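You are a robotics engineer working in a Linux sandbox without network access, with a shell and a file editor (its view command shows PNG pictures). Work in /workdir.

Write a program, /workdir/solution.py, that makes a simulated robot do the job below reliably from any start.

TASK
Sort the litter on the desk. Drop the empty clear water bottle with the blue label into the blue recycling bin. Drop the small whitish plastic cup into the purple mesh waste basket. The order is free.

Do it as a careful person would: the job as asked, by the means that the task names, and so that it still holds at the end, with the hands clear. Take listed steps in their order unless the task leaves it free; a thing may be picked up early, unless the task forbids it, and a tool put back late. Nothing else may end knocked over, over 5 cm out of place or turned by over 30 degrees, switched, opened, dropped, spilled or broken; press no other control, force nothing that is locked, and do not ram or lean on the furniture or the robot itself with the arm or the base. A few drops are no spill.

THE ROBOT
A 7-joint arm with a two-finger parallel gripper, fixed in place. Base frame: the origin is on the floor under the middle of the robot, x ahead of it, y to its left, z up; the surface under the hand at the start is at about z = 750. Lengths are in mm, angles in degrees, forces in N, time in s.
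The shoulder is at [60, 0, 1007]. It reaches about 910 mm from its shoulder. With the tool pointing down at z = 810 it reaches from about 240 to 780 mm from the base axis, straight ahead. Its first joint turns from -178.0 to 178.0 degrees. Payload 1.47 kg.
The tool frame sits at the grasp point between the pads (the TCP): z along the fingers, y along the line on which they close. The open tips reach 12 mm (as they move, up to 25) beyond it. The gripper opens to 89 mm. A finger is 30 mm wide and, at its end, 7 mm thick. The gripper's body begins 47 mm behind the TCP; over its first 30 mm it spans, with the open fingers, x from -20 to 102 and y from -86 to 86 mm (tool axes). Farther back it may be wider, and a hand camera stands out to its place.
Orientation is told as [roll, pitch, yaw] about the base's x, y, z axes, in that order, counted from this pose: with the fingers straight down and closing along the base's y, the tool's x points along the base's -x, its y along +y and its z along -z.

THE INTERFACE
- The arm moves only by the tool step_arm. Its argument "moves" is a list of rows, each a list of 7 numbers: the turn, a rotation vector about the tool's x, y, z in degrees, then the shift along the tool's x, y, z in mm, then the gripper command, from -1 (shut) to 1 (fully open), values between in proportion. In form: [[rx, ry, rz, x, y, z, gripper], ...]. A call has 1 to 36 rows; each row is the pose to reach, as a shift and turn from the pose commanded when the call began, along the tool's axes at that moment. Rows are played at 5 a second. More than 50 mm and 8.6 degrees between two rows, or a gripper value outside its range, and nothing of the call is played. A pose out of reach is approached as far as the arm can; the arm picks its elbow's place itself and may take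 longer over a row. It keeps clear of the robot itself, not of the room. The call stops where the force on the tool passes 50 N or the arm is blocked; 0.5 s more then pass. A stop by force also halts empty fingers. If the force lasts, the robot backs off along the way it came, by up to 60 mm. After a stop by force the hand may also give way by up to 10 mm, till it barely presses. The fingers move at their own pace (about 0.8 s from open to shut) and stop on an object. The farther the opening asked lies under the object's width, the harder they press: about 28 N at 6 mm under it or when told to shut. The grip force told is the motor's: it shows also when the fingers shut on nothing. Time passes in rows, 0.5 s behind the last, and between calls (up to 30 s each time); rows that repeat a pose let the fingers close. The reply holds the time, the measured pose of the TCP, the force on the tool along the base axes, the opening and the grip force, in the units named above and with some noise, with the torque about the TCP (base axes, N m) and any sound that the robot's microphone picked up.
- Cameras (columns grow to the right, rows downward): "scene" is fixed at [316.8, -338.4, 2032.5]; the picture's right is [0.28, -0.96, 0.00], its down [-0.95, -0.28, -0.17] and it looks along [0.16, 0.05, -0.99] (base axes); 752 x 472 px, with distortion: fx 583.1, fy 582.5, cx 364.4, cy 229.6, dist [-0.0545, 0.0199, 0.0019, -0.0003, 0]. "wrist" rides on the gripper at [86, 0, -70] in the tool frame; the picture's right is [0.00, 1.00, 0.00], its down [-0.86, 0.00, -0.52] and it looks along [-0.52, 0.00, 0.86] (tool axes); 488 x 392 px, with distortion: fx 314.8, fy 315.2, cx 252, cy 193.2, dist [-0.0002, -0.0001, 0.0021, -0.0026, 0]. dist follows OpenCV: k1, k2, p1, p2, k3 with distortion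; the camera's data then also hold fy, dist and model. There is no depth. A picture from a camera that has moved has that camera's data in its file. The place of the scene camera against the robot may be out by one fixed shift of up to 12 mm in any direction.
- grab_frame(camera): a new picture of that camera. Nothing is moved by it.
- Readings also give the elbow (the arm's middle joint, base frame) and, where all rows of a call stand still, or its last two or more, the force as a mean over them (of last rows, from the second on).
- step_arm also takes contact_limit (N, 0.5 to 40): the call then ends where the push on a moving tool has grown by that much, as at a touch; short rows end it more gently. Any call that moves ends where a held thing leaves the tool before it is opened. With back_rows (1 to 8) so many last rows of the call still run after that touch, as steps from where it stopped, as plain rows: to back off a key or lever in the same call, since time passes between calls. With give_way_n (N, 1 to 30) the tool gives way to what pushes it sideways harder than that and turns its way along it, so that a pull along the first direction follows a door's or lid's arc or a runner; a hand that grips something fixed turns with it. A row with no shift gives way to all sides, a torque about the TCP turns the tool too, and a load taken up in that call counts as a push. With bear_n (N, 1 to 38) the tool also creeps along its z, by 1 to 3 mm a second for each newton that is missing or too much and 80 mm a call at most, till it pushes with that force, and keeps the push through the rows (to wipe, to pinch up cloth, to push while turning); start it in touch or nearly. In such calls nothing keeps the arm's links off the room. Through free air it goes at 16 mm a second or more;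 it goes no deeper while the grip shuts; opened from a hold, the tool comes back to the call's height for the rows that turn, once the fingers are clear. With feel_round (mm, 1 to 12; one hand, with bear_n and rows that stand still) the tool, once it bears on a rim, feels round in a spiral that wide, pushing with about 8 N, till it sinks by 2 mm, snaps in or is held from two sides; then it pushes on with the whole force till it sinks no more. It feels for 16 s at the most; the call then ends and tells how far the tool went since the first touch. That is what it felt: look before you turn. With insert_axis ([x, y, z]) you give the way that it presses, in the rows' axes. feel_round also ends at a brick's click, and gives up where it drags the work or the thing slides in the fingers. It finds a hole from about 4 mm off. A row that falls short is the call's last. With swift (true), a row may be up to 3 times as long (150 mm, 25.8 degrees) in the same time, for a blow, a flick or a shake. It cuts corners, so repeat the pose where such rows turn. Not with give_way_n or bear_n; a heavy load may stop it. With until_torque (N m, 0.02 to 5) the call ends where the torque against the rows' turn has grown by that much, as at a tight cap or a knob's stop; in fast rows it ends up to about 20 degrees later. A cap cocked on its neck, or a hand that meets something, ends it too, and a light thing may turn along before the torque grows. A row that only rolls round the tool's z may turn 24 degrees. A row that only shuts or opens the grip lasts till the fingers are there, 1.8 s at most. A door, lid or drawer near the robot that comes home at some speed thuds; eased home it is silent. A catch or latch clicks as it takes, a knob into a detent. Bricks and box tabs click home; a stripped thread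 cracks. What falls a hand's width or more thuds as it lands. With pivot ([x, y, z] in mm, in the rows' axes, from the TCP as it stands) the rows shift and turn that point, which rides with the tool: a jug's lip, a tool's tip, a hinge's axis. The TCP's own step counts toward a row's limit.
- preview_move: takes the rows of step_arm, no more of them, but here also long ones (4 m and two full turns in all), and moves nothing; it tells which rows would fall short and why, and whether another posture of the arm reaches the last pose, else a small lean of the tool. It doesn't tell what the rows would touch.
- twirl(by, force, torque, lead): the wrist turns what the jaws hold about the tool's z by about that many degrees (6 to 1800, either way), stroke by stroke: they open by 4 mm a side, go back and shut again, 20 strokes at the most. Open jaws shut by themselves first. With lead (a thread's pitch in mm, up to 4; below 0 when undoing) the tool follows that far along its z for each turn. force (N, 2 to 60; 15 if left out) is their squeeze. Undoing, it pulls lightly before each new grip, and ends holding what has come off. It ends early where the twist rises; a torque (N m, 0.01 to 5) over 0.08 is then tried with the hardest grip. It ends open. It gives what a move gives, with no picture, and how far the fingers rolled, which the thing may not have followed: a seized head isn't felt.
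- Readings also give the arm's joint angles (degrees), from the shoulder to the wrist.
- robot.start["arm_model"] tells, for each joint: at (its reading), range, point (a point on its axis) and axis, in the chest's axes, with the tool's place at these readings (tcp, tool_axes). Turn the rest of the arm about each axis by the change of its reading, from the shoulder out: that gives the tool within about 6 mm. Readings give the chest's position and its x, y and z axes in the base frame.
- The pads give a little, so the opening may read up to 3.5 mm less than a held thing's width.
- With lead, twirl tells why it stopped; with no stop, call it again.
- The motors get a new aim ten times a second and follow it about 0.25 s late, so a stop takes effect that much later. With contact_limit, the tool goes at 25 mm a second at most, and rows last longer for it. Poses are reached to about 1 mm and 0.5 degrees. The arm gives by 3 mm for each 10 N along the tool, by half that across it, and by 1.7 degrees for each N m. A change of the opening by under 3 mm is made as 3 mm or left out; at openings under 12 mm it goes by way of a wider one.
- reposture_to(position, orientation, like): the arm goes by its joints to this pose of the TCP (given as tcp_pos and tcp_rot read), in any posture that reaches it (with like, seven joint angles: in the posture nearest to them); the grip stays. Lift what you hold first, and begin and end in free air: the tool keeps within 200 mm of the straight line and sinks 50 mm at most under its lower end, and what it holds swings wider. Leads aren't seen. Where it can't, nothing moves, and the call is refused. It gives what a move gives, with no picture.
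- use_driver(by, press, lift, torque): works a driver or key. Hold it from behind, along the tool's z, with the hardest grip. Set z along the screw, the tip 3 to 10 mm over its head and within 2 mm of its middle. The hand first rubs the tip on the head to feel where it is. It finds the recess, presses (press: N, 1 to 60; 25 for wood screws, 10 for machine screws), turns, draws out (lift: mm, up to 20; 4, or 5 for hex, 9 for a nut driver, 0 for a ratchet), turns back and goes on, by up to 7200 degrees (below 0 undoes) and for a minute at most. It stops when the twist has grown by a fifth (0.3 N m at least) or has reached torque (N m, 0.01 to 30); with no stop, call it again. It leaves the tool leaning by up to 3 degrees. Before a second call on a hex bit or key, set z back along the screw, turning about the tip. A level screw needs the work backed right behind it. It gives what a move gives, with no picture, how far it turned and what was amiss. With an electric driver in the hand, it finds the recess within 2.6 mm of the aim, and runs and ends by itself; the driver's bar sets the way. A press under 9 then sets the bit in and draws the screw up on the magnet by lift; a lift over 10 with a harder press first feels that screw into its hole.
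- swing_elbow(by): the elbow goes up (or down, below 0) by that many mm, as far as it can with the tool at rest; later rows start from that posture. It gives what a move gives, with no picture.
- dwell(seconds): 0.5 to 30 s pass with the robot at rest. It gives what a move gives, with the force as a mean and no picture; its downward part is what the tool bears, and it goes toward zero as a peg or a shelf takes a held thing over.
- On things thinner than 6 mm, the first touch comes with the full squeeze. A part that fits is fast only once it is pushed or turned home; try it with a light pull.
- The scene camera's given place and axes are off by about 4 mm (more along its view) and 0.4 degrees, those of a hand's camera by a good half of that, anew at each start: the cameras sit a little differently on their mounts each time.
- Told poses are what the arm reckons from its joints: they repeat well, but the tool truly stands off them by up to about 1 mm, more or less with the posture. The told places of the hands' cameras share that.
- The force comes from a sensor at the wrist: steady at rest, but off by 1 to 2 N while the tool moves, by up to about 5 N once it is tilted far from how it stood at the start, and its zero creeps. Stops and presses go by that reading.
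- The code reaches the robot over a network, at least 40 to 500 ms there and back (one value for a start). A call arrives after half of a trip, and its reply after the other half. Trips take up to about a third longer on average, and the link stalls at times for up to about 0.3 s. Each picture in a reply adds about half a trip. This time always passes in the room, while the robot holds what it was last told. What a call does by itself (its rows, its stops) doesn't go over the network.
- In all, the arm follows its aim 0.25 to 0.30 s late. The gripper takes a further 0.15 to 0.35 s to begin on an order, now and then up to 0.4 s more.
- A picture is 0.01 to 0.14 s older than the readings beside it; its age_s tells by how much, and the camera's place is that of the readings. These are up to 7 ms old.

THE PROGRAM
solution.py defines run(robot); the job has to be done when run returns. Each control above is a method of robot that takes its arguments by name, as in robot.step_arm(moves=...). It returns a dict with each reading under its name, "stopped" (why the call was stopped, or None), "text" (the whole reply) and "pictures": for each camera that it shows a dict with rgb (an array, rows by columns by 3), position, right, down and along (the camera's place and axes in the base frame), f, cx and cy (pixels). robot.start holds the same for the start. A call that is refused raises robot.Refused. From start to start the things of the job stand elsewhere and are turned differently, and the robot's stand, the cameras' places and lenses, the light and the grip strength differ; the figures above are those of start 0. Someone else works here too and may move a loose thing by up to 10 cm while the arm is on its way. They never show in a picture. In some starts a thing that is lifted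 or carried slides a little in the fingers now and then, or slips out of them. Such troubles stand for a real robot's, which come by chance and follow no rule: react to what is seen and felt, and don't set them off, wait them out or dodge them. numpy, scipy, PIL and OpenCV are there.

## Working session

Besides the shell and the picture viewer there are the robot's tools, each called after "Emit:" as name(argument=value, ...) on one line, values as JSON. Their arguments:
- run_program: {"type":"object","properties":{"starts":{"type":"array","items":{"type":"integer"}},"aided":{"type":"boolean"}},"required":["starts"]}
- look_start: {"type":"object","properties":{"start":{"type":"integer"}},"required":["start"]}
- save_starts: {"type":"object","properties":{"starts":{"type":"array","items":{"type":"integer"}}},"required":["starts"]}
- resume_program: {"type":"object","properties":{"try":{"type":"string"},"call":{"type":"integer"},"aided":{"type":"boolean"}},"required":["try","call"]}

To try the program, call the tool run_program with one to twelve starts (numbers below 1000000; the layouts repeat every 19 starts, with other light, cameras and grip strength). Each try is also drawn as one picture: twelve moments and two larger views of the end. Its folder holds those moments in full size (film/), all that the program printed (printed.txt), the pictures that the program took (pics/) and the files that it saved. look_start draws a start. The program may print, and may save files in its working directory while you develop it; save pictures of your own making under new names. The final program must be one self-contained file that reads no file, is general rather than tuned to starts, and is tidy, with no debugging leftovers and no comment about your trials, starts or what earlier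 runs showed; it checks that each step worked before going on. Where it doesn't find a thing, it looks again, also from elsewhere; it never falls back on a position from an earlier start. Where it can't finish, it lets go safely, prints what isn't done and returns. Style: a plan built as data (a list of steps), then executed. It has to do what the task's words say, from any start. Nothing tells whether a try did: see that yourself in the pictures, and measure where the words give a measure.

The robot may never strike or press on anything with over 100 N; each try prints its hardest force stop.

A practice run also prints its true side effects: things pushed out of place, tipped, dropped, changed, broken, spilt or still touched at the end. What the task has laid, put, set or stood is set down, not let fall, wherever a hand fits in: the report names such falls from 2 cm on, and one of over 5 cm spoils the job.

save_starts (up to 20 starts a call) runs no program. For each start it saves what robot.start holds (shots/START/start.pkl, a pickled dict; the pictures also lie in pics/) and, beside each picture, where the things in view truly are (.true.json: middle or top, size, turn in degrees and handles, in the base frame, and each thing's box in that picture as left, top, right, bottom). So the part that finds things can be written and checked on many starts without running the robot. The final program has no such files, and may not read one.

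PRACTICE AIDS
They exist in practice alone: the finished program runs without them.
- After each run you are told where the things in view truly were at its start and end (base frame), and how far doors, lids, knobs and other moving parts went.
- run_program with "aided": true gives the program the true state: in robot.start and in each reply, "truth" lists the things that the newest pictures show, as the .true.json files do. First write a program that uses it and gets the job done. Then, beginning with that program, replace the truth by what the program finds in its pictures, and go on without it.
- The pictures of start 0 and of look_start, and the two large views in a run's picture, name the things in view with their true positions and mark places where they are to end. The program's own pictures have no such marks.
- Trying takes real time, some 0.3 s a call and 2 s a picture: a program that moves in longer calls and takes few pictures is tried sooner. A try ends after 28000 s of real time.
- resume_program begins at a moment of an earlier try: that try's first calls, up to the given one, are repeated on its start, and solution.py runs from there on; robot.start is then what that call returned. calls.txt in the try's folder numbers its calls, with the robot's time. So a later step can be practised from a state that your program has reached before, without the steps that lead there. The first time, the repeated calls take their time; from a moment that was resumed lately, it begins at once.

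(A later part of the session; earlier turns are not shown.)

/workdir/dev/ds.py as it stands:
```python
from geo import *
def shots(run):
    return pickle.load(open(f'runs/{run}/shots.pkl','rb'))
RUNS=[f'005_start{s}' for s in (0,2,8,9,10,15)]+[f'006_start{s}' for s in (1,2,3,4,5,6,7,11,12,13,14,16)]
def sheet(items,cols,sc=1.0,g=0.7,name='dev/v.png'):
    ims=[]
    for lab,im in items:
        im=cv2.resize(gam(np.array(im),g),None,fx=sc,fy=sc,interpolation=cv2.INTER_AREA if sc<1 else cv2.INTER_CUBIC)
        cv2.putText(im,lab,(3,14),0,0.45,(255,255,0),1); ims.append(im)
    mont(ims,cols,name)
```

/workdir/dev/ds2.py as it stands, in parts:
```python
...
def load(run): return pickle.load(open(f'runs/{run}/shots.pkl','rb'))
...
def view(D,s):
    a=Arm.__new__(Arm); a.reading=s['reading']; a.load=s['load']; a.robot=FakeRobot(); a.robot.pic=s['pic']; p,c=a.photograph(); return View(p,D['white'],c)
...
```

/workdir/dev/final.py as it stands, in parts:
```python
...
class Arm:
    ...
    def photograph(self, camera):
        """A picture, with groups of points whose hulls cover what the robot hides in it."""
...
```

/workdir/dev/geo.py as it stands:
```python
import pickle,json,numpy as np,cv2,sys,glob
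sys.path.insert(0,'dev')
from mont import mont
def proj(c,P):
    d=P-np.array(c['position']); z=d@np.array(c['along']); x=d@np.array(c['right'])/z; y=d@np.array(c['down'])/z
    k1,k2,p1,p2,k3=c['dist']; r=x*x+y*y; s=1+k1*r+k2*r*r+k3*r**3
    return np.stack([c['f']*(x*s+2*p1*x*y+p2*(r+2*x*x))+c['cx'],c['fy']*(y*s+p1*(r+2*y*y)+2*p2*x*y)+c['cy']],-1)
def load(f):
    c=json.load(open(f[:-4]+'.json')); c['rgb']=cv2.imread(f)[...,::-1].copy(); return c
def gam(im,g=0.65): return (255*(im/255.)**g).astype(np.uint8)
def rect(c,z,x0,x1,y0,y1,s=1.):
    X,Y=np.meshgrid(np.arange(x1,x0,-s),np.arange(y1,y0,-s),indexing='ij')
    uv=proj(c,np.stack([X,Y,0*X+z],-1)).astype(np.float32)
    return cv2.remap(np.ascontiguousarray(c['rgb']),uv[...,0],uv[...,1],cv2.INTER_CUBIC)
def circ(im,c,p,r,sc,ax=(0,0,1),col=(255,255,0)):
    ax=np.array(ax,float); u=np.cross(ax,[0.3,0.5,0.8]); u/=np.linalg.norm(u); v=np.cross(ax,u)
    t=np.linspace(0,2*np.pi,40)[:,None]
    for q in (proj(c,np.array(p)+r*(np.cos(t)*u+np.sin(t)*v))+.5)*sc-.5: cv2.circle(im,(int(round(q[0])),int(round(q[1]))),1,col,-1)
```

```bash
cd /workdir; cat dev/ds2.py dev/rep.py dev/ed.py; for s in 18 4; do echo == $s; grep -E "DROP|SETBACK|see |CHOSE" runs/013_start$s/log.txt | cut -c1-170; cat runs/013_start$s/printed.txt | tail -5; done
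```

```text
import sys,time,pickle,glob; sys.path.insert(0,'dev')
from ds import sheet,gam,mont
from final import *
def load(run): return pickle.load(open(f'runs/{run}/shots.pkl','rb'))
class FakeRobot:
    def grab_frame(s,camera): return dict(pictures=dict(wrist=s.pic))
def view(D,s):
    a=Arm.__new__(Arm); a.reading=s['reading']; a.load=s['load']; a.robot=FakeRobot(); a.robot.pic=s['pic']; p,c=a.photograph(); return View(p,D['white'],c)
def draw(v,pic,bodies=()):
    im=gam(np.array(pic['rgb'])); im[v.open==0]=im[v.open==0]//2+np.uint8([40,0,0])
    for b in bodies:
        A,B,sh=v.outline(b.kind,b.origin[None],b.axis[None])
        for q in ((A+B)/2)[sh]:
            if np.abs(q).max()<2000: cv2.circle(im,tuple(int(round(x)) for x in q),1,(255,255,0),-1)
    return im
import sys,glob,re,numpy as np
for f in sorted(glob.glob(f'runs/{sys.argv[1]}_*/log.txt')):
    L=open(f).read().split('\n'); st={}; tag=''; ev=[]
    for l in L:
        if l.startswith('=='): tag=l[3:]
        m=re.match(r'    see (\w+ \w+) (\S+) (\d+) fit (\S+) (.*?)(err \[(\S+), (\S+)\] tilt (\d+))? ([\d.]+)s',l)
        if m and m[2] in('90','0'): st.setdefault((m[1].split()[1][:3],tag[:3] if m[3]!='1' or 'cup' in m[1] or 'bot' in m[1] else 'scn'),[]).append((float(m[4]),np.hypot(float(m[7]),float(m[8])) if m[7] else 0))
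        if 'SETBACK' in l or 'REFUSED' in l or 'leant' in l or 'crack' in l or 'stopped' in l or 'reach' in l and 'choose' not in l and 'CHOSE' not in l: ev.append(l[:60]+' .. '+l[-110:] if len(l)>170 else l)
    rooms=[re.search(r'room (\S+)',l)[1] for l in L if 'CHOSE' in l]
    print(f.split('/')[1][9:],' '.join('%s.%s %d/%d'%(*k,100*min(a for a,b in v),max(b for a,b in v)) for k,v in st.items()),'rooms',','.join(rooms),'thuds',sum('thud' in l for l in L))
    for e in ev[:8]: print('     ',e)
def sub(f,*pairs):
    s=open('/workdir/dev/src/'+f).read()
    for a,b in pairs:
        assert a in s,(f,a)
        s=s.replace(a,b)
    open('/workdir/dev/src/'+f,'w').write(s)
== 18
    see recycling bin 90 6 fit 0.75 ([487.0, -259.0], 0) err [-4.0, -3.0] tilt 0 0.6s
    see waste basket 90 6 fit 0.56 ([519.0, -523.0], 0) err [-5.0, -4.0] tilt 0 0.6s
    see water bottle 0 6 fit 0.47 ([583.0, 166.0], 180) err [3.0, -3.0] tilt 90 0.7s
    see plastic cup 90 6 fit 0.67 ([388.0, 154.0], 0) err [0.0, -5.0] tilt 0 2.2s
    see recycling bin 90 1 fit 0.85 ([487.0, -269.0], 0) err [-4.0, -13.0] tilt 0 0.1s
    see waste basket 90 1 fit 0.77 ([517.0, -540.0], 0) err [-7.0, -21.0] tilt 0 0.0s
    see plastic cup 90 1 fit 0.77 ([390.0, 155.0], 0) err [2.0, -4.0] tilt 0 0.1s
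    see plastic cup 90 1 fit 0.77 ([390.0, 155.0], 0) err [2.0, -4.0] tilt 0 0.1s
    see recycling bin 90 1 fit 0.85 ([486.0, -269.0], 0) err [-5.0, -13.0] tilt 0 0.1s
    see waste basket 90 1 fit 0.77 ([520.0, -541.0], 0) err [-4.0, -22.0] tilt 0 0.0s
    CHOSE take the plastic cup room 96 cost 0
    see plastic cup 90 1 fit 0.57 ([388.0, 156.0], 0) err [-0.0, -3.0] tilt 0 0.2s
    see plastic cup 90 1 fit 0.59 ([388.0, 156.0], 0) err [0.0, -3.0] tilt 0 0.2s
    CHOSE take the plastic cup room 97 cost 6
DROP plastic cup 70 [483.0, 31.0, 865.0] 1 -> [407.0, 94.0, 779.0] 83 dist 99
SETBACK lift injected ([407.0, 94.0, 779.0], -122.0, 83)
    see recycling bin 90 6 fit 0.75 ([487.0, -258.0], 0) err [-4.0, -2.0] tilt 0 0.6s
    see waste basket 90 6 fit 0.56 ([519.0, -523.0], 0) err [-5.0, -4.0] tilt 0 0.6s
    see water bottle 0 6 fit 0.47 ([583.0, 166.0], 180) err [3.0, -2.0] tilt 90 0.7s
    see plastic cup 90 6 fit 0.28 ([412.0, 88.0], 0) err [5.0, -6.0] tilt 83 2.4s
    see plastic cup 7.8 6 fit 0.52 ([408.0, 89.0], 135) err [1.0, -5.0] tilt 83 22.9s
    see plastic cup -90 6 fit 0.24 ([421.0, 74.0], 0) err [14.0, -20.0] tilt 83 2.4s
    see recycling bin 90 1 fit 0.85 ([488.0, -269.0], 0) err [-3.0, -13.0] tilt 0 0.1s
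    see waste basket 90 1 fit 0.77 ([517.0, -541.0], 0) err [-7.0, -22.0] tilt 0 0.1s
    see plastic cup 90 1 fit 0.31 ([409.0, 83.0], 0) err [2.0, -11.0] tilt 83 0.3s
    see plastic cup 7.8 1 fit 0.67 ([408.0, 90.0], 135) err [1.0, -4.0] tilt 83 1.1s
    see plastic cup 90 1 fit 0.30 ([419.0, 77.0], 0) err [12.0, -17.0] tilt 83 0.2s
    see plastic cup 7.8 1 fit 0.64 ([408.0, 90.0], 136) err [1.0, -4.0] tilt 83 1.1s
    see recycling bin 90 1 fit 0.85 ([487.0, -269.0], 0) err [-4.0, -13.0] tilt 0 0.1s
    see waste basket 90 1 fit 0.77 ([517.0, -539.0], 0) err [-7.0, -20.0] tilt 0 0.0s
    CHOSE take the plastic cup room 40 cost 3
    see plastic cup 7.8 1 fit 0.63 ([402.0, 96.0], 136) err [-5.0, 2.0] tilt 83 1.0s
    see plastic cup 7.8 1 fit 0.62 ([402.0, 96.0], 136) err [-5.0, 2.0] tilt 83 0.9s
    CHOSE take the plastic cup room 40 cost 24
DROP plastic cup 130 [476.0, 64.0, 908.0] 83 -> [399.0, 13.0, 779.0] 83 dist 92
SETBACK lift injected ([399.0, 13.0, 779.0], 85.0, 83)
    see recycling bin 90 6 fit 0.76 ([489.0, -260.0], 0) err [-2.0, -4.0] tilt 0 0.6s
    see waste basket 90 6 fit 0.56 ([519.0, -523.0], 0) err [-5.0, -4.0] tilt 0 0.5s
    see water bottle 0 6 fit 0.48 ([583.0, 166.0], 180) err [3.0, -2.0] tilt 90 0.7s
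    see plastic cup 90 6 fit 0.22 ([416.0, 9.0], 0) err [17.0, -4.0] tilt 83 2.5s
    see plastic cup 7.8 6 fit 0.59 ([396.0, 9.0], 170) err [-3.0, -4.0] tilt 83 22.5s
    see recycling bin 90 1 fit 0.85 ([488.0, -270.0], 0) err [-3.0, -14.0] tilt 0 0.1s
    see waste basket 90 1 fit 0.77 ([517.0, -541.0], 0) err [-7.0, -22.0] tilt 0 0.0s
    see plastic cup 90 1 fit 0.31 ([414.0, 5.0], 0) err [15.0, -8.0] tilt 83 0.2s
    see plastic cup 7.8 1 fit 0.65 ([397.0, 7.0], 169) err [-2.0, -6.0] tilt 83 1.0s
    see plastic cup 90 1 fit 0.32 ([413.0, 4.0], 0) err [14.0, -9.0] tilt 83 0.2s
    see plastic cup 7.8 1 fit 0.67 ([398.0, 7.0], 170) err [-1.0, -6.0] tilt 83 1.1s
    see recycling bin 90 1 fit 0.85 ([487.0, -270.0], 0) err [-4.0, -14.0] tilt 0 0.1s
    see waste basket 90 1 fit 0.78 ([516.0, -541.0], 0) err [-8.0, -22.0] tilt 0 0.0s
    CHOSE take the plastic cup room 68 cost 1
    see plastic cup 7.8 1 fit 0.71 ([394.0, 12.0], 169) err [-5.0, -1.0] tilt 83 0.9s
    see plastic cup 7.8 1 fit 0.68 ([394.0, 13.0], 170) err [-5.0, -0.0] tilt 83 0.9s
    CHOSE take the plastic cup room 75 cost 20
DROP plastic cup 200 [474.0, 60.0, 979.0] 82 -> [301.0, 102.0, 779.0] 83 dist 178
SETBACK lift injected ([301.0, 102.0, 779.0], 125.0, 83)
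    see recycling bin 90 6 fit 0.76 ([486.0, -258.0], 0) err [-5.0, -2.0] tilt 0 0.6s
    see waste basket 90 6 fit 0.56 ([519.0, -523.0], 0) err [-5.0, -4.0] tilt 0 0.5s
    see water bottle 0 6 fit 0.48 ([582.0, 166.0], 180) err [2.0, -2.0] tilt 90 0.7s
    see plastic cup 90 6 fit 0.20 ([308.0, 100.0], 0) err [7.0, -2.0] tilt 83 2.3s
    see plastic cup 7.8 6 fit 0.48 ([302.0, 97.0], -3) err [1.0, -5.0] tilt 83 21.5s
    see plastic cup -90 6 fit 0.22 ([292.0, 103.0], 0) err [-9.0, 1.0] tilt 83 2.3s
    see recycling bin 90 1 fit 0.85 ([487.0, -269.0], 0) err [-4.0, -13.0] tilt 0 0.1s
    see waste basket 90 1 fit 0.77 ([519.0, -541.0], 0) err [-5.0, -22.0] tilt 0 0.0s
    see plastic cup 90 1 fit 0.33 ([308.0, 103.0], 0) err [7.0, 1.0] tilt 83 0.2s
    see plastic cup 7.8 1 fit 0.52 ([303.0, 98.0], 0) err [2.0, -4.0] tilt 83 0.8s
    see plastic cup -90 1 fit 0.43 ([292.0, 103.0], 0) err [-9.0, 1.0] tilt 83 0.2s
    see plastic cup 90 1 fit 0.31 ([309.0, 102.0], 0) err [8.0, -0.0] tilt 83 0.2s
    see plastic cup 7.8 1 fit 0.50 ([303.0, 98.0], 0) err [2.0, -4.0] tilt 83 0.8s
    see plastic cup -90 1 fit 0.43 ([294.0, 104.0], 0) err [-7.0, 2.0] tilt 83 0.2s
    see recycling bin 90 1 fit 0.85 ([487.0, -269.0], 0) err [-4.0, -13.0] tilt 0 0.1s
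    see waste basket 90 1 fit 0.76 ([517.0, -541.0], 0) err [-7.0, -22.0] tilt 0 0.0s
    CHOSE take the plastic cup room 100 cost 1
    see plastic cup 7.8 1 fit 0.71 ([299.0, 100.0], -5) err [-2.0, -2.0] tilt 83 0.6s
    see plastic cup 7.8 1 fit 0.69 ([300.0, 101.0], -5) err [-1.0, -1.0] tilt 83 0.7s
    CHOSE take the plastic cup room 100 cost 24
DROP plastic cup 260 [490.0, 56.0, 1037.0] 83 -> [638.0, -104.0, 779.0] 83 dist 218
SETBACK lift injected ([638.0, -104.0, 779.0], -75.0, 83)
    see recycling bin 90 6 fit 0.76 ([487.0, -259.0], 0) err [-4.0, -3.0] tilt 0 0.6s
    see waste basket 90 6 fit 0.55 ([519.0, -523.0], 0) err [-5.0, -4.0] tilt 0 0.6s
    see water bottle 0 6 fit 0.46 ([583.0, 166.0], 180) err [3.0, -2.0] tilt 90 0.7s
    see plastic cup 90 6 fit 0.28 ([637.0, -99.0], 0) err [-1.0, 5.0] tilt 83 2.4s
    see plastic cup 7.8 6 fit 0.45 ([640.0, -108.0], -175) err [2.0, -4.0] tilt 83 21.6s
    see plastic cup -90 6 fit 0.20 ([648.0, -104.0], 0) err [10.0, 0.0] tilt 83 2.2s
    see recycling bin 90 1 fit 0.84 ([488.0, -269.0], 0) err [-3.0, -13.0] tilt 0 0.1s
    see waste basket 90 1 fit 0.77 ([517.0, -541.0], 0) err [-7.0, -22.0] tilt 0 0.0s
    see plastic cup 90 1 fit 0.31 ([722.0, -220.0], 0) err [84.0, -116.0] tilt 83 0.2s
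    see plastic cup 7.8 1 fit 0.68 ([637.0, -106.0], -174) err [-1.0, -2.0] tilt 83 1.0s
    see plastic cup 90 1 fit 0.36 ([711.0, -194.0], 0) err [73.0, -90.0] tilt 83 0.2s
    see plastic cup 7.8 1 fit 0.69 ([637.0, -106.0], -174) err [-1.0, -2.0] tilt 83 1.1s
    see recycling bin 90 1 fit 0.68 ([487.0, -269.0], 0) err [-4.0, -13.0] tilt 0 0.1s
    see waste basket 90 1 fit 0.77 ([516.0, -540.0], 0) err [-8.0, -21.0] tilt 0 0.0s
    CHOSE take the plastic cup room 40 cost 11
    see plastic cup 7.8 1 fit 0.68 ([635.0, -105.0], -176) err [-3.0, -1.0] tilt 83 0.9s
    see plastic cup 7.8 1 fit 0.70 ([635.0, -105.0], -174) err [-3.0, -1.0] tilt 83 1.0s
    CHOSE take the plastic cup room 41 cost 6
    see recycling bin 90 1 fit 0.74 ([486.0, -272.0], 0) err [-5.0, -16.0] tilt 0 0.1s
    see waste basket 90 1 fit 0.77 ([518.0, -540.0], 0) err [-6.0, -21.0] tilt 0 0.0s
    CHOSE reach into the waste basket room 49 cost -1
    see recycling bin 90 1 fit 0.85 ([488.0, -270.0], 0) err [-3.0, -14.0] tilt 0 0.1s
    see waste basket 90 1 fit 0.72 ([518.0, -543.0], 0) err [-6.0, -24.0] tilt 0 0.1s
    CHOSE reach into the waste basket room 49 cost -1
    see recycling bin 90 6 fit 0.76 ([488.0, -259.0], 0) err [-3.0, -3.0] tilt 0 0.6s
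    see waste basket 90 6 fit 0.56 ([519.0, -523.0], 0) err [-5.0, -4.0] tilt 0 0.5s
    see water bottle 0 6 fit 0.47 ([583.0, 166.0], 180) err [3.0, -2.0] tilt 90 0.7s
    see recycling bin 90 1 fit 0.84 ([487.0, -269.0], 0) err [-4.0, -13.0] tilt 0 0.1s
    see waste basket 90 1 fit 0.75 ([518.0, -536.0], 0) err [-6.0, -17.0] tilt 0 0.1s
    see water bottle 0 1 fit 0.52 ([582.0, 166.0], 180) err [2.0, -3.0] tilt 90 0.1s
    see water bottle 0 1 fit 0.54 ([582.0, 166.0], 180) err [2.0, -3.0] tilt 90 0.1s
    see recycling bin 90 1 fit 0.84 ([488.0, -269.0], 0) err [-3.0, -13.0] tilt 0 0.1s
    see waste basket 90 1 fit 0.76 ([518.0, -536.0], 0) err [-6.0, -17.0] tilt 0 0.0s
    CHOSE take the water bottle room 100 cost 1
    see water bottle 0 1 fit 0.54 ([574.0, 169.0], 180) err [-6.0, -0.0] tilt 90 0.6s
    see water bottle 0 1 fit 0.54 ([574.0, 169.0], 180) err [-6.0, -0.0] tilt 90 0.6s
    CHOSE take the water bottle room 100 cost 22
DROP water bottle 130 [610.0, 167.0, 910.0] 90 -> [639.0, 243.0, 781.0] 90 dist 81
SETBACK lift injected ([639.0, 243.0, 781.0], -89.0, 90)
    see recycling bin 90 6 fit 0.76 ([488.0, -259.0], 0) err [-3.0, -3.0] tilt 0 0.6s
    see waste basket 90 6 fit 0.55 ([519.0, -523.0], 0) err [-5.0, -4.0] tilt 0 0.5s
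    see water bottle 0 6 fit 0.18 ([632.0, -317.0], -54) err [-24.0, -536.0] tilt 90 0.9s
    see recycling bin 90 14 fit 0.69 ([488.0, -258.0], 0) err [-3.0, -2.0] tilt 0 1.3s
    see waste basket 90 14 fit 0.50 ([522.0, -523.0], 0) err [-2.0, -4.0] tilt 0 1.1s
    see water bottle 0 14 fit 0.00 None  0.4s
SETBACK find the water bottle is nowhere to be seen ([639.0, 243.0, 781.0], -89.0, 90)
    see recycling bin 90 6 fit 0.76 ([487.0, -260.0], 0) err [-4.0, -4.0] tilt 0 0.6s
    see waste basket 90 6 fit 0.54 ([519.0, -523.0], 0) err [-5.0, -4.0] tilt 0 0.5s
    see water bottle 0 6 fit 0.22 ([632.0, -317.0], -52) err [-26.0, -536.0] tilt 90 1.0s
    see recycling bin 90 14 fit 0.68 ([489.0, -258.0], 0) err [-2.0, -2.0] tilt 0 1.3s
    see waste basket 90 14 fit 0.50 ([521.0, -521.0], 0) err [-3.0, -2.0] tilt 0 1.1s
    see water bottle 0 14 fit 0.00 None  0.4s
SETBACK find the water bottle is nowhere to be seen ([639.0, 243.0, 781.0], -89.0, 90)
    see recycling bin 90 6 fit 0.75 ([488.0, -259.0], 0) err [-3.0, -3.0] tilt 0 0.6s
    see waste basket 90 6 fit 0.55 ([519.0, -523.0], 0) err [-5.0, -4.0] tilt 0 0.5s
    see water bottle 0 6 fit 0.15 ([632.0, -310.0], -63) err [-20.0, -527.0] tilt 90 0.8s
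    see recycling bin 90 14 fit 0.68 ([489.0, -259.0], 0) err [-2.0, -3.0] tilt 0 1.4s
    see waste basket 90 14 fit 0.50 ([521.0, -522.0], 0) err [-3.0, -3.0] tilt 0 1.2s
    see water bottle 0 14 fit 0.00 None  0.4s
SETBACK find the water bottle is nowhere to be seen ([639.0, 243.0, 781.0], -89.0, 90)
    see recycling bin 90 6 fit 0.75 ([486.0, -260.0], 0) err [-5.0, -4.0] tilt 0 0.6s
    see waste basket 90 6 fit 0.56 ([519.0, -523.0], 0) err [-5.0, -4.0] tilt 0 0.5s
    see water bottle 0 6 fit 0.23 ([636.0, -324.0], -50) err [-22.0, -544.0] tilt 90 1.0s
    see recycling bin 90 14 fit 0.68 ([489.0, -259.0], 0) err [-2.0, -3.0] tilt 0 1.4s
    see waste basket 90 14 fit 0.51 ([521.0, -522.0], 0) err [-3.0, -3.0] tilt 0 1.2s
    see water bottle 0 14 fit 0.00 None  0.4s
SETBACK find the water bottle is nowhere to be seen ([639.0, 243.0, 781.0], -89.0, 90)
    see recycling bin 90 6 fit 0.75 ([487.0, -260.0], 0) err [-4.0, -4.0] tilt 0 0.6s
    see waste basket 90 6 fit 0.55 ([519.0, -524.0], 0) err [-5.0, -5.0] tilt 0 0.5s
    see water bottle 0 6 fit 0.19 ([630.0, -314.0], -54) err [-26.0, -533.0] tilt 90 0.9s
    see recycling bin 90 14 fit 0.68 ([488.0, -258.0], 0) err [-3.0, -2.0] tilt 0 1.4s
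    see waste basket 90 14 fit 0.50 ([520.0, -522.0], 0) err [-4.0, -3.0] tilt 0 1.2s
    see water bottle 0 14 fit 0.00 None  0.4s
SETBACK find the water bottle is nowhere to be seen ([639.0, 243.0, 781.0], -89.0, 90)
    see recycling bin 90 6 fit 0.76 ([488.0, -258.0], 0) err [-3.0, -2.0] tilt 0 0.6s
    see waste basket 90 6 fit 0.56 ([519.0, -524.0], 0) err [-5.0, -5.0] tilt 0 0.5s
    see water bottle 0 6 fit 0.00 None  0.2s
    see recycling bin 90 14 fit 0.69 ([489.0, -258.0], 0) err [-2.0, -2.0] tilt 0 1.5s
    see waste basket 90 14 fit 0.51 ([521.0, -522.0], 0) err [-3.0, -3.0] tilt 0 1.3s
    see water bottle 0 14 fit 0.00 None  0.4s
SETBACK find the water bottle is nowhere to be seen ([639.0, 243.0, 781.0], -89.0, 90)
    see recycling bin 90 6 fit 0.76 ([487.0, -259.0], 0) err [-4.0, -3.0] tilt 0 0.6s
    see waste basket 90 6 fit 0.56 ([519.0, -523.0], 0) err [-5.0, -4.0] tilt 0 0.5s
    see water bottle 0 6 fit 0.16 ([630.0, -314.0], -50) err [-28.0, -534.0] tilt 90 1.0s
    see recycling bin 90 14 fit 0.69 ([489.0, -259.0], 0) err [-2.0, -3.0] tilt 0 1.4s
    see waste basket 90 14 fit 0.50 ([521.0, -522.0], 0) err [-3.0, -3.0] tilt 0 1.2s
    see water bottle 0 14 fit 0.00 None  0.4s
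< truncated lines 198-282 >
...78 ([638.0, -551.0], 0) err [-7.0, -18.0] tilt 0 0.0s
    CHOSE take the plastic cup room 83 cost 4
    see plastic cup 7.8 1 fit 0.78 ([454.0, -21.0], -111) err [2.0, -4.0] tilt 83 0.8s
    see plastic cup 7.8 1 fit 0.75 ([454.0, -21.0], -111) err [2.0, -4.0] tilt 83 0.7s
    CHOSE take the plastic cup room 84 cost 9
SETBACK lift it slipped out of the fingers ([458.0, -2.0, 798.0], 179.0, 113)
    see recycling bin 90 6 fit 0.69 ([630.0, -243.0], 0) err [1.0, -1.0] tilt 0 0.6s
    see waste basket 90 6 fit 0.59 ([642.0, -538.0], 0) err [-3.0, -5.0] tilt 0 0.6s
    see water bottle 0 6 fit 0.42 ([684.0, 171.0], -179) err [4.0, 3.0] tilt 90 0.7s
    see plastic cup 90 6 fit 0.22 ([435.0, 14.0], 0) err [-1.0, 0.0] tilt 83 2.0s
    see plastic cup 7.8 6 fit 0.60 ([438.0, 14.0], -120) err [2.0, -0.0] tilt 83 18.4s
    see recycling bin 90 1 fit 0.86 ([624.0, -257.0], 0) err [-5.0, -15.0] tilt 0 0.1s
    see waste basket 90 1 fit 0.77 ([637.0, -551.0], 0) err [-8.0, -18.0] tilt 0 0.1s
    see plastic cup 90 1 fit 0.33 ([436.0, 15.0], 0) err [0.0, 1.0] tilt 83 0.2s
    see plastic cup 7.8 1 fit 0.73 ([437.0, 13.0], -119) err [1.0, -1.0] tilt 83 1.0s
    see plastic cup 90 1 fit 0.33 ([440.0, 14.0], 0) err [4.0, -0.0] tilt 83 0.3s
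    see plastic cup 7.8 1 fit 0.73 ([437.0, 13.0], -119) err [1.0, -1.0] tilt 83 1.0s
    see recycling bin 90 1 fit 0.87 ([623.0, -258.0], 0) err [-6.0, -16.0] tilt 0 0.1s
    see waste basket 90 1 fit 0.77 ([637.0, -551.0], 0) err [-8.0, -18.0] tilt 0 0.0s
    CHOSE take the plastic cup room 99 cost 3
    see plastic cup 7.8 1 fit 0.75 ([437.0, 11.0], -120) err [1.0, -3.0] tilt 83 0.7s
    see plastic cup 7.8 1 fit 0.73 ([437.0, 10.0], -120) err [1.0, -4.0] tilt 83 0.7s
    CHOSE take the plastic cup room 100 cost 10
DROP plastic cup 200 [477.0, 55.0, 979.0] 82 -> [359.0, -2.0, 778.0] 83 dist 131
SETBACK lift injected ([359.0, -2.0, 778.0], -43.0, 83)
    see recycling bin 90 6 fit 0.69 ([630.0, -243.0], 0) err [1.0, -1.0] tilt 0 0.7s
    see waste basket 90 6 fit 0.60 ([642.0, -536.0], 0) err [-3.0, -3.0] tilt 0 0.6s
    see water bottle 0 6 fit 0.42 ([686.0, 171.0], 180) err [6.0, 2.0] tilt 90 0.7s
    see plastic cup 90 6 fit 0.23 ([368.0, -4.0], 0) err [9.0, -2.0] tilt 83 1.9s
    see plastic cup 7.8 6 fit 0.62 ([360.0, -4.0], -130) err [1.0, -2.0] tilt 83 17.4s
    see recycling bin 90 1 fit 0.86 ([622.0, -258.0], 0) err [-7.0, -16.0] tilt 0 0.1s
    see waste basket 90 1 fit 0.78 ([638.0, -551.0], 0) err [-7.0, -18.0] tilt 0 0.0s
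    see plastic cup 90 1 fit 0.33 ([333.0, 37.0], 0) err [-26.0, 39.0] tilt 83 0.2s
    see plastic cup 7.8 1 fit 0.76 ([361.0, -3.0], -129) err [2.0, -1.0] tilt 83 0.8s
    see plastic cup 90 1 fit 0.32 ([366.0, -4.0], 0) err [7.0, -2.0] tilt 83 0.2s
    see plastic cup 7.8 1 fit 0.76 ([360.0, -3.0], -129) err [1.0, -1.0] tilt 83 0.7s
    see recycling bin 90 1 fit 0.86 ([623.0, -258.0], 0) err [-6.0, -16.0] tilt 0 0.1s
    see waste basket 90 1 fit 0.77 ([638.0, -551.0], 0) err [-7.0, -18.0] tilt 0 0.0s
    CHOSE take the plastic cup room 100 cost 3
    see plastic cup 7.8 1 fit 0.70 ([360.0, -6.0], -130) err [1.0, -4.0] tilt 83 0.6s
    see plastic cup 7.8 1 fit 0.73 ([360.0, -6.0], -130) err [1.0, -4.0] tilt 83 0.7s
    CHOSE take the plastic cup room 100 cost 9
DROP plastic cup 260 [475.0, 54.0, 1037.0] 84 -> [371.0, -106.0, 790.0] 180 dist 191
SETBACK lift injected ([371.0, -106.0, 790.0], 0.0, 180)
    see recycling bin 90 6 fit 0.69 ([629.0, -243.0], 0) err [0.0, -1.0] tilt 0 0.6s
    see waste basket 90 6 fit 0.59 ([641.0, -536.0], 0) err [-4.0, -3.0] tilt 0 0.6s
    see water bottle 0 6 fit 0.42 ([684.0, 172.0], -178) err [4.0, 4.0] tilt 90 0.7s
    see plastic cup 90 6 fit 0.36 ([374.0, -95.0], 0) err [3.0, 11.0] tilt 180 2.0s
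    see plastic cup 7.8 6 fit 0.33 ([366.0, -102.0], -153) err [-5.0, 4.0] tilt 180 17.0s
    see plastic cup -90 6 fit 0.66 ([372.0, -107.0], 0) err [1.0, -1.0] tilt 180 2.0s
    see recycling bin 90 1 fit 0.86 ([623.0, -258.0], 0) err [-6.0, -16.0] tilt 0 0.1s
    see waste basket 90 1 fit 0.77 ([638.0, -551.0], 0) err [-7.0, -18.0] tilt 0 0.1s
    see plastic cup 90 1 fit 0.50 ([376.0, -114.0], 0) err [5.0, -8.0] tilt 180 0.2s
    see plastic cup 7.8 1 fit 0.47 ([361.0, -110.0], 140) err [-10.0, -4.0] tilt 180 0.9s
    see plastic cup -90 1 fit 0.79 ([372.0, -109.0], 0) err [2.0, -3.0] tilt 180 0.2s
    see plastic cup 90 1 fit 0.50 ([376.0, -114.0], 0) err [5.0, -8.0] tilt 180 0.2s
    see plastic cup 7.8 1 fit 0.48 ([361.0, -111.0], 140) err [-10.0, -5.0] tilt 180 0.9s
    see plastic cup -90 1 fit 0.79 ([372.0, -109.0], 0) err [2.0, -3.0] tilt 180 0.2s
    see recycling bin 90 1 fit 0.86 ([622.0, -258.0], 0) err [-7.0, -16.0] tilt 0 0.1s
    see waste basket 90 1 fit 0.78 ([638.0, -551.0], 0) err [-7.0, -18.0] tilt 0 0.0s
    CHOSE take the plastic cup room 47 cost 0
    see plastic cup -90 1 fit 0.78 ([372.0, -107.0], 0) err [0.0, -1.0] tilt 180 0.2s
    see plastic cup -90 1 fit 0.79 ([372.0, -107.0], 0) err [0.0, -1.0] tilt 180 0.2s
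    CHOSE take the plastic cup room 50 cost 7
    see recycling bin 90 1 fit 0.86 ([624.0, -258.0], 0) err [-5.0, -16.0] tilt 0 0.0s
    see waste basket 90 1 fit 0.77 ([638.0, -552.0], 0) err [-7.0, -19.0] tilt 0 0.0s
    CHOSE reach into the waste basket room 45 cost -1
    see recycling bin 90 1 fit 0.87 ([623.0, -258.0], 0) err [-6.0, -16.0] tilt 0 0.1s
    see waste basket 90 1 fit 0.51 ([636.0, -552.0], 0) err [-9.0, -19.0] tilt 0 0.1s
    CHOSE reach into the waste basket room 51 cost -1
    see recycling bin 90 6 fit 0.69 ([631.0, -243.0], 0) err [2.0, -1.0] tilt 0 0.6s
    see waste basket 90 6 fit 0.59 ([641.0, -535.0], 0) err [-4.0, -2.0] tilt 0 0.6s
    see water bottle 0 6 fit 0.43 ([684.0, 170.0], 180) err [4.0, 1.0] tilt 90 0.8s
    see recycling bin 90 1 fit 0.86 ([622.0, -258.0], 0) err [-7.0, -16.0] tilt 0 0.1s
    see waste basket 90 1 fit 0.78 ([637.0, -551.0], 0) err [-8.0, -18.0] tilt 0 0.0s
    see water bottle 0 1 fit 0.53 ([682.0, 167.0], 180) err [2.0, -2.0] tilt 90 0.1s
    see water bottle 0 1 fit 0.51 ([682.0, 168.0], 180) err [2.0, -1.0] tilt 90 0.1s
    see recycling bin 90 1 fit 0.86 ([623.0, -258.0], 0) err [-6.0, -16.0] tilt 0 0.1s
    see waste basket 90 1 fit 0.78 ([637.0, -551.0], 0) err [-8.0, -18.0] tilt 0 0.0s
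    CHOSE take the water bottle room 100 cost 1
    see water bottle 0 1 fit 0.49 ([674.0, 167.0], 180) err [-6.0, -2.0] tilt 90 0.6s
    see water bottle 0 1 fit 0.52 ([675.0, 167.0], 180) err [-5.0, -2.0] tilt 90 0.6s
    CHOSE take the water bottle room 100 cost 17
DROP water bottle 130 [710.0, 168.0, 909.0] 90 -> [711.0, 218.0, 781.0] 90 dist 50
SETBACK lift injected ([711.0, 218.0, 781.0], -90.0, 90)
    see recycling bin 90 6 fit 0.69 ([630.0, -243.0], 0) err [1.0, -1.0] tilt 0 0.6s
    see waste basket 90 6 fit 0.59 ([642.0, -535.0], 0) err [-3.0, -2.0] tilt 0 0.6s
    see water bottle 0 6 fit 0.34 ([689.0, 219.0], 180) err [8.0, 1.0] tilt 90 1.1s
    see recycling bin 90 1 fit 0.86 ([623.0, -258.0], 0) err [-6.0, -16.0] tilt 0 0.1s
    see waste basket 90 1 fit 0.78 ([638.0, -551.0], 0) err [-7.0, -18.0] tilt 0 0.1s
    see water bottle 0 1 fit 0.51 ([684.0, 217.0], 180) err [3.0, -1.0] tilt 90 0.7s
    see water bottle 0 1 fit 0.53 ([684.0, 217.0], 180) err [3.0, -1.0] tilt 90 0.6s
    see recycling bin 90 1 fit 0.86 ([623.0, -258.0], 0) err [-6.0, -16.0] tilt 0 0.1s
    see waste basket 90 1 fit 0.78 ([638.0, -551.0], 0) err [-7.0, -18.0] tilt 0 0.1s
    CHOSE take the water bottle room 100 cost 1
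    see water bottle 0 1 fit 0.53 ([675.0, 216.0], 180) err [-6.0, -2.0] tilt 90 0.6s
    see water bottle 0 1 fit 0.54 ([676.0, 214.0], -179) err [-5.0, -3.0] tilt 90 0.6s
    CHOSE take the water bottle room 100 cost 23
DROP water bottle 260 [711.0, 216.0, 1045.0] 97 -> [761.0, 438.0, 781.0] 90 dist 228
SETBACK lift injected ([761.0, 438.0, 781.0], -92.0, 90)
    see recycling bin 90 6 fit 0.69 ([629.0, -243.0], 0) err [0.0, -1.0] tilt 0 0.6s
    see waste basket 90 6 fit 0.59 ([640.0, -535.0], 0) err [-5.0, -2.0] tilt 0 0.6s
    see water bottle 0 6 fit 0.00 None  0.2s
    see recycling bin 90 14 fit 0.66 ([628.0, -243.0], 0) err [-1.0, -1.0] tilt 0 1.4s
    see waste basket 90 14 fit 0.52 ([642.0, -536.0], 0) err [-3.0, -3.0] tilt 0 1.4s
    see water bottle 0 14 fit 0.00 None  0.4s
SETBACK find the water bottle is nowhere to be seen ([761.0, 438.0, 781.0], -92.0, 90)
    see recycling bin 90 6 fit 0.69 ([630.0, -244.0], 0) err [1.0, -2.0] tilt 0 0.6s
    see waste basket 90 6 fit 0.59 ([641.0, -536.0], 0) err [-4.0, -3.0] tilt 0 0.6s
    see water bottle 0 6 fit 0.00 None  0.2s
    see recycling bin 90 14 fit 0.67 ([628.0, -243.0], 0) err [-1.0, -1.0] tilt 0 1.4s
    see waste basket 90 14 fit 0.53 ([642.0, -537.0], 0) err [-3.0, -4.0] tilt 0 1.3s
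    see water bottle 0 14 fit 0.00 None  0.4s
SETBACK find the water bottle is nowhere to be seen ([761.0, 438.0, 781.0], -92.0, 90)
    see recycling bin 90 6 fit 0.69 ([630.0, -243.0], 0) err [1.0, -1.0] tilt 0 0.6s
    see waste basket 90 6 fit 0.59 ([641.0, -535.0], 0) err [-4.0, -2.0] tilt 0 0.6s
    see water bottle 0 6 fit 0.00 None  0.1s
    see recycling bin 90 14 fit 0.66 ([628.0, -242.0], 0) err [-1.0, -0.0] tilt 0 1.3s
    see waste basket 90 14 fit 0.53 ([641.0, -536.0], 0) err [-4.0, -3.0] tilt 0 1.3s
    see water bottle 0 14 fit 0.00 None  0.4s
SETBACK find the water bottle is nowhere to be seen ([761.0, 438.0, 781.0], -92.0, 90)
    see recycling bin 90 6 fit 0.69 ([630.0, -243.0], 0) err [1.0, -1.0] tilt 0 0.6s
    see waste basket 90 6 fit 0.59 ([640.0, -536.0], 0) err [-5.0, -3.0] tilt 0 0.6s
    see water bottle 0 6 fit 0.00 None  0.2s
    see recycling bin 90 14 fit 0.66 ([628.0, -243.0], 0) err [-1.0, -1.0] tilt 0 1.4s
    see waste basket 90 14 fit 0.53 ([642.0, -536.0], 0) err [-3.0, -3.0] tilt 0 1.3s
    see water bottle 0 14 fit 0.00 None  0.4s
SETBACK find the water bottle is nowhere to be seen ([761.0, 438.0, 781.0], -92.0, 90)
    see recycling bin 90 6 fit 0.69 ([629.0, -242.0], 0) err [0.0, -0.0] tilt 0 0.6s
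    see waste basket 90 6 fit 0.58 ([642.0, -536.0], 0) err [-3.0, -3.0] tilt 0 0.6s
    see water bottle 0 6 fit 0.00 None  0.2s
    see recycling bin 90 14 fit 0.66 ([628.0, -242.0], 0) err [-1.0, 0.0] tilt 0 1.4s
    see waste basket 90 14 fit 0.52 ([642.0, -536.0], 0) err [-3.0, -3.0] tilt 0 1.2s
    see water bottle 0 14 fit 0.00 None  0.4s
SETBACK find the water bottle is nowhere to be seen ([761.0, 438.0, 781.0], -92.0, 90)
    see recycling bin 90 6 fit 0.70 ([630.0, -243.0], 0) err [1.0, -1.0] tilt 0 0.6s
    see waste basket 90 6 fit 0.58 ([642.0, -535.0], 0) err [-3.0, -2.0] tilt 0 0.6s
    see water bottle 0 6 fit 0.00 None  0.2s
    see recycling bin 90 14 fit 0.67 ([629.0, -243.0], 0) err [-0.0, -1.0] tilt 0 1.4s
    see waste basket 90 14 fit 0.52 ([643.0, -536.0], 0) err [-2.0, -3.0] tilt 0 1.3s
    see water bottle 0 14 fit 0.00 None  0.4s
SETBACK find the water bottle is nowhere to be seen ([761.0, 438.0, 781.0], -92.0, 90)
    see recycling bin 90 6 fit 0.69 ([629.0, -243.0], 0) err [0.0, -1.0] tilt 0 0.6s
    see waste basket 90 6 fit 0.59 ([641.0, -535.0], 0) err [-4.0, -2.0] tilt 0 0.6s
    see water bottle 0 6 fit 0.00 None  0.1s
    see recycling bin 90 14 fit 0.66 ([628.0, -243.0], 0) err [-1.0, -1.0] tilt 0 1.5s
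    see waste basket 90 14 fit 0.52 ([642.0, -536.0], 0) err [-3.0, -3.0] tilt 0 1.4s
    see water bottle 0 14 fit 0.00 None  0.4s
SETBACK find the water bottle is nowhere to be seen ([761.0, 438.0, 781.0], -92.0, 90)
    see recycling bin 90 6 fit 0.69 ([630.0, -243.0], 0) err [1.0, -1.0] tilt 0 0.6s
    see waste basket 90 6 fit 0.60 ([641.0, -535.0], 0) err [-4.0, -2.0] tilt 0 0.6s
    see water bottle 0 6 fit 0.00 None  0.2s
    see recycling bin 90 14 fit 0.66 ([628.0, -244.0], 0) err [-1.0, -2.0] tilt 0 1.3s
    see waste basket 90 14 fit 0.53 ([642.0, -536.0], 0) err [-3.0, -3.0] tilt 0 1.3s
    see water bottle 0 14 fit 0.00 None  0.4s
SETBACK find the water bottle is nowhere to be seen ([761.0, 438.0, 781.0], -92.0, 90)
    see recycling bin 90 6 fit 0.69 ([629.0, -243.0], 0) err [-0.0, -1.0] tilt 0 0.6s
    see waste basket 90 6 fit 0.58 ([641.0, -534.0], 0) err [-4.0, -1.0] tilt 0 0.6s
    see water bottle 0 6 fit 0.00 None  0.2s
    see recycling bin 90 14 fit 0.67 ([628.0, -243.0], 0) err [-1.0, -1.0] tilt 0 1.4s
    see waste basket 90 14 fit 0.53 ([642.0, -537.0], 0) err [-3.0, -4.0] tilt 0 1.3s
    see water bottle 0 14 fit 0.00 None  0.4s
SETBACK find the water bottle is nowhere to be seen ([761.0, 438.0, 781.0], -92.0, 90)
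    see recycling bin 90 6 fit 0.69 ([630.0, -243.0], 0) err [1.0, -1.0] tilt 0 0.6s
    see waste basket 90 6 fit 0.60 ([641.0, -536.0], 0) err [-4.0, -3.0] tilt 0 0.6s
    see water bottle 0 6 fit 0.00 None  0.2s
    see recycling bin 90 14 fit 0.66 ([628.0, -243.0], 0) err [-1.0, -1.0] tilt 0 1.4s
    see waste basket 90 14 fit 0.53 ([642.0, -536.0], 0) err [-3.0, -3.0] tilt 0 1.3s
    see water bottle 0 14 fit 0.00 None  0.4s
SETBACK find the water bottle is nowhere to be seen ([761.0, 438.0, 781.0], -92.0, 90)
    see recycling bin 90 6 fit 0.69 ([629.0, -242.0], 0) err [0.0, -0.0] tilt 0 0.6s
    see waste basket 90 6 fit 0.59 ([641.0, -536.0], 0) err [-4.0, -3.0] tilt 0 0.6s
    see water bottle 0 6 fit 0.00 None  0.2s
    see recycling bin 90 14 fit 0.66 ([628.0, -243.0], 0) err [-1.0, -1.0] tilt 0 1.5s
    see waste basket 90 14 fit 0.52 ([642.0, -537.0], 0) err [-3.0, -4.0] tilt 0 1.4s
    see water bottle 0 14 fit 0.00 None  0.5s
SETBACK find the water bottle is nowhere to be seen ([761.0, 438.0, 781.0], -92.0, 90)
    see recycling bin 90 6 fit 0.69 ([630.0, -243.0], 0) err [1.0, -1.0] tilt 0 0.6s
    see waste basket 90 6 fit 0.56 ([639.0, -535.0], 0) err [-6.0, -2.0] tilt 0 0.6s
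    see water bottle 0 6 fit 0.00 None  0.2s
    see recycling bin 90 14 fit 0.66 ([628.0, -244.0], 0) err [-1.0, -2.0] tilt 0 1.4s
    see waste basket 90 14 fit 0.51 ([642.0, -537.0], 0) err [-3.0, -4.0] tilt 0 1.3s
    see water bottle 0 14 fit 0.00 None  0.4s
SETBACK find the water bottle is nowhere to be seen ([761.0, 438.0, 781.0], -92.0, 90)
    see recycling bin 90 6 fit 0.69 ([629.0, -243.0], 0) err [0.0, -1.0] tilt 0 0.6s
    see waste basket 90 6 fit 0.59 ([642.0, -536.0], 0) err [-3.0, -3.0] tilt 0 0.6s
    see water bottle 0 6 fit 0.00 None  0.2s
    see recycling bin 90 14 fit 0.66 ([628.0, -243.0], 0) err [-1.0, -1.0] tilt 0 1.3s
    see waste basket 90 14 fit 0.53 ([642.0, -536.0], 0) err [-3.0, -3.0] tilt 0 1.1s
    see water bottle 0 14 fit 0.00 None  0.4s
SETBACK find the water bottle is nowhere to be seen ([761.0, 438.0, 781.0], -92.0, 90)
find (water bottle): the water bottle is nowhere to be seen
find (water bottle): the water bottle is nowhere to be seen
find (water bottle): the water bottle is nowhere to be seen
Done: dropped the plastic cup into the waste basket.
NOT DONE: could not get the water bottle into the recycling bin.
```

```bash
cd /workdir; cat dev/ds.py | head -40; python3 - <<'E'
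import sys; sys.path.insert(0,'dev')
s=open('dev/ds2.py').read()
s=s.replace("p,c=a.photograph()","p,c=a.photograph('wrist')")
open('dev/ds2.py','w').write(s)
E
cat > dev/b1.py <<'E'
from ds2 import *
ims=[]
for run in ('013_start18','013_start4'):
    D=load(run); S=[s for s in D['shots'] if s['cam']=='wrist'][-14:]
    for i in (2,3,8,9,10,11):
        s=S[i]; v=view(D,s); im=gam(np.array(s['pic']['rgb'])); ims.append(im)
sheet(ims,4)
E
python3 dev/b1.py; grep -h DROP runs/013_*/log.txt
```

```text
from geo import *
def shots(run):
    return pickle.load(open(f'runs/{run}/shots.pkl','rb'))
RUNS=[f'005_start{s}' for s in (0,2,8,9,10,15)]+[f'006_start{s}' for s in (1,2,3,4,5,6,7,11,12,13,14,16)]
def sheet(items,cols,sc=1.0,g=0.7,name='dev/v.png'):
    ims=[]
    for lab,im in items:
        im=cv2.resize(gam(np.array(im),g),None,fx=sc,fy=sc,interpolation=cv2.INTER_AREA if sc<1 else cv2.INTER_CUBIC)
        cv2.putText(im,lab,(3,14),0,0.45,(255,255,0),1); ims.append(im)
    mont(ims,cols,name)
DROP plastic cup 70 [474.0, 89.0, 864.0] 0 -> [479.0, 75.0, 790.0] 0 dist 15
DROP plastic cup 130 [485.0, 32.0, 922.0] 1 -> [476.0, 60.0, 790.0] 0 dist 29
DROP plastic cup 200 [485.0, 31.0, 990.0] 1 -> [462.0, 12.0, 779.0] 83 dist 30
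DROP plastic cup 260 [477.0, 50.0, 1038.0] 83 -> [798.0, 34.0, 779.0] 83 dist 321
DROP water bottle 130 [660.0, 218.0, 911.0] 90 -> [682.0, 263.0, 781.0] 90 dist 50
DROP water bottle 260 [682.0, 262.0, 1042.0] 95 -> [702.0, 282.0, 781.0] 90 dist 28
DROP plastic cup 70 [484.0, 32.0, 864.0] 0 -> [470.0, 111.0, 779.0] 83 dist 80
DROP plastic cup 200 [479.0, 71.0, 978.0] 83 -> [527.0, 157.0, 777.0] 83 dist 98
DROP plastic cup 260 [477.0, 70.0, 1037.0] 83 -> [449.0, 259.0, 777.0] 83 dist 191
DROP water bottle 130 [709.0, 169.0, 908.0] 90 -> [741.0, -108.0, 781.0] 90 dist 279
DROP water bottle 260 [741.0, -90.0, 1042.0] 94 -> [777.0, -177.0, 785.0] 93 dist 94
DROP plastic cup 70 [483.0, 31.0, 865.0] 1 -> [407.0, 94.0, 779.0] 83 dist 99
DROP plastic cup 130 [476.0, 64.0, 908.0] 83 -> [399.0, 13.0, 779.0] 83 dist 92
DROP plastic cup 200 [474.0, 60.0, 979.0] 82 -> [301.0, 102.0, 779.0] 83 dist 178
DROP plastic cup 260 [490.0, 56.0, 1037.0] 83 -> [638.0, -104.0, 779.0] 83 dist 218
DROP water bottle 130 [610.0, 167.0, 910.0] 90 -> [639.0, 243.0, 781.0] 90 dist 81
DROP plastic cup 70 [491.0, 88.0, 865.0] 0 -> [452.0, -17.0, 779.0] 83 dist 112
DROP plastic cup 200 [477.0, 55.0, 979.0] 82 -> [359.0, -2.0, 778.0] 83 dist 131
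DROP plastic cup 260 [475.0, 54.0, 1037.0] 84 -> [371.0, -106.0, 790.0] 180 dist 191
DROP water bottle 130 [710.0, 168.0, 909.0] 90 -> [711.0, 218.0, 781.0] 90 dist 50
DROP water bottle 260 [711.0, 216.0, 1045.0] 97 -> [761.0, 438.0, 781.0] 90 dist 228Traceback (most recent call last):
  File "/workdir/dev/b1.py", line 7, in <module>
    sheet(ims,4)
    ~~~~~^^^^^^^
  File "/workdir/dev/ds.py", line 7, in sheet
    for lab,im in items:
        ^^^^^^
ValueError: too many values to unpack (expected 2)
```

```bash
cd /workdir; cat > dev/b1.py <<'E'
from ds2 import *
ims=[]
for run in ('013_start18','013_start4'):
    D=load(run); S=[s for s in D['shots'] if s['cam']=='wrist'][-14:]
    for i in (2,3,8,9,10,11):
        s=S[i]; ims.append((f'{run} {i}',s['pic']['rgb']))
sheet(ims,4)
E
python3 dev/b1.py
```

```text
(no output)
```

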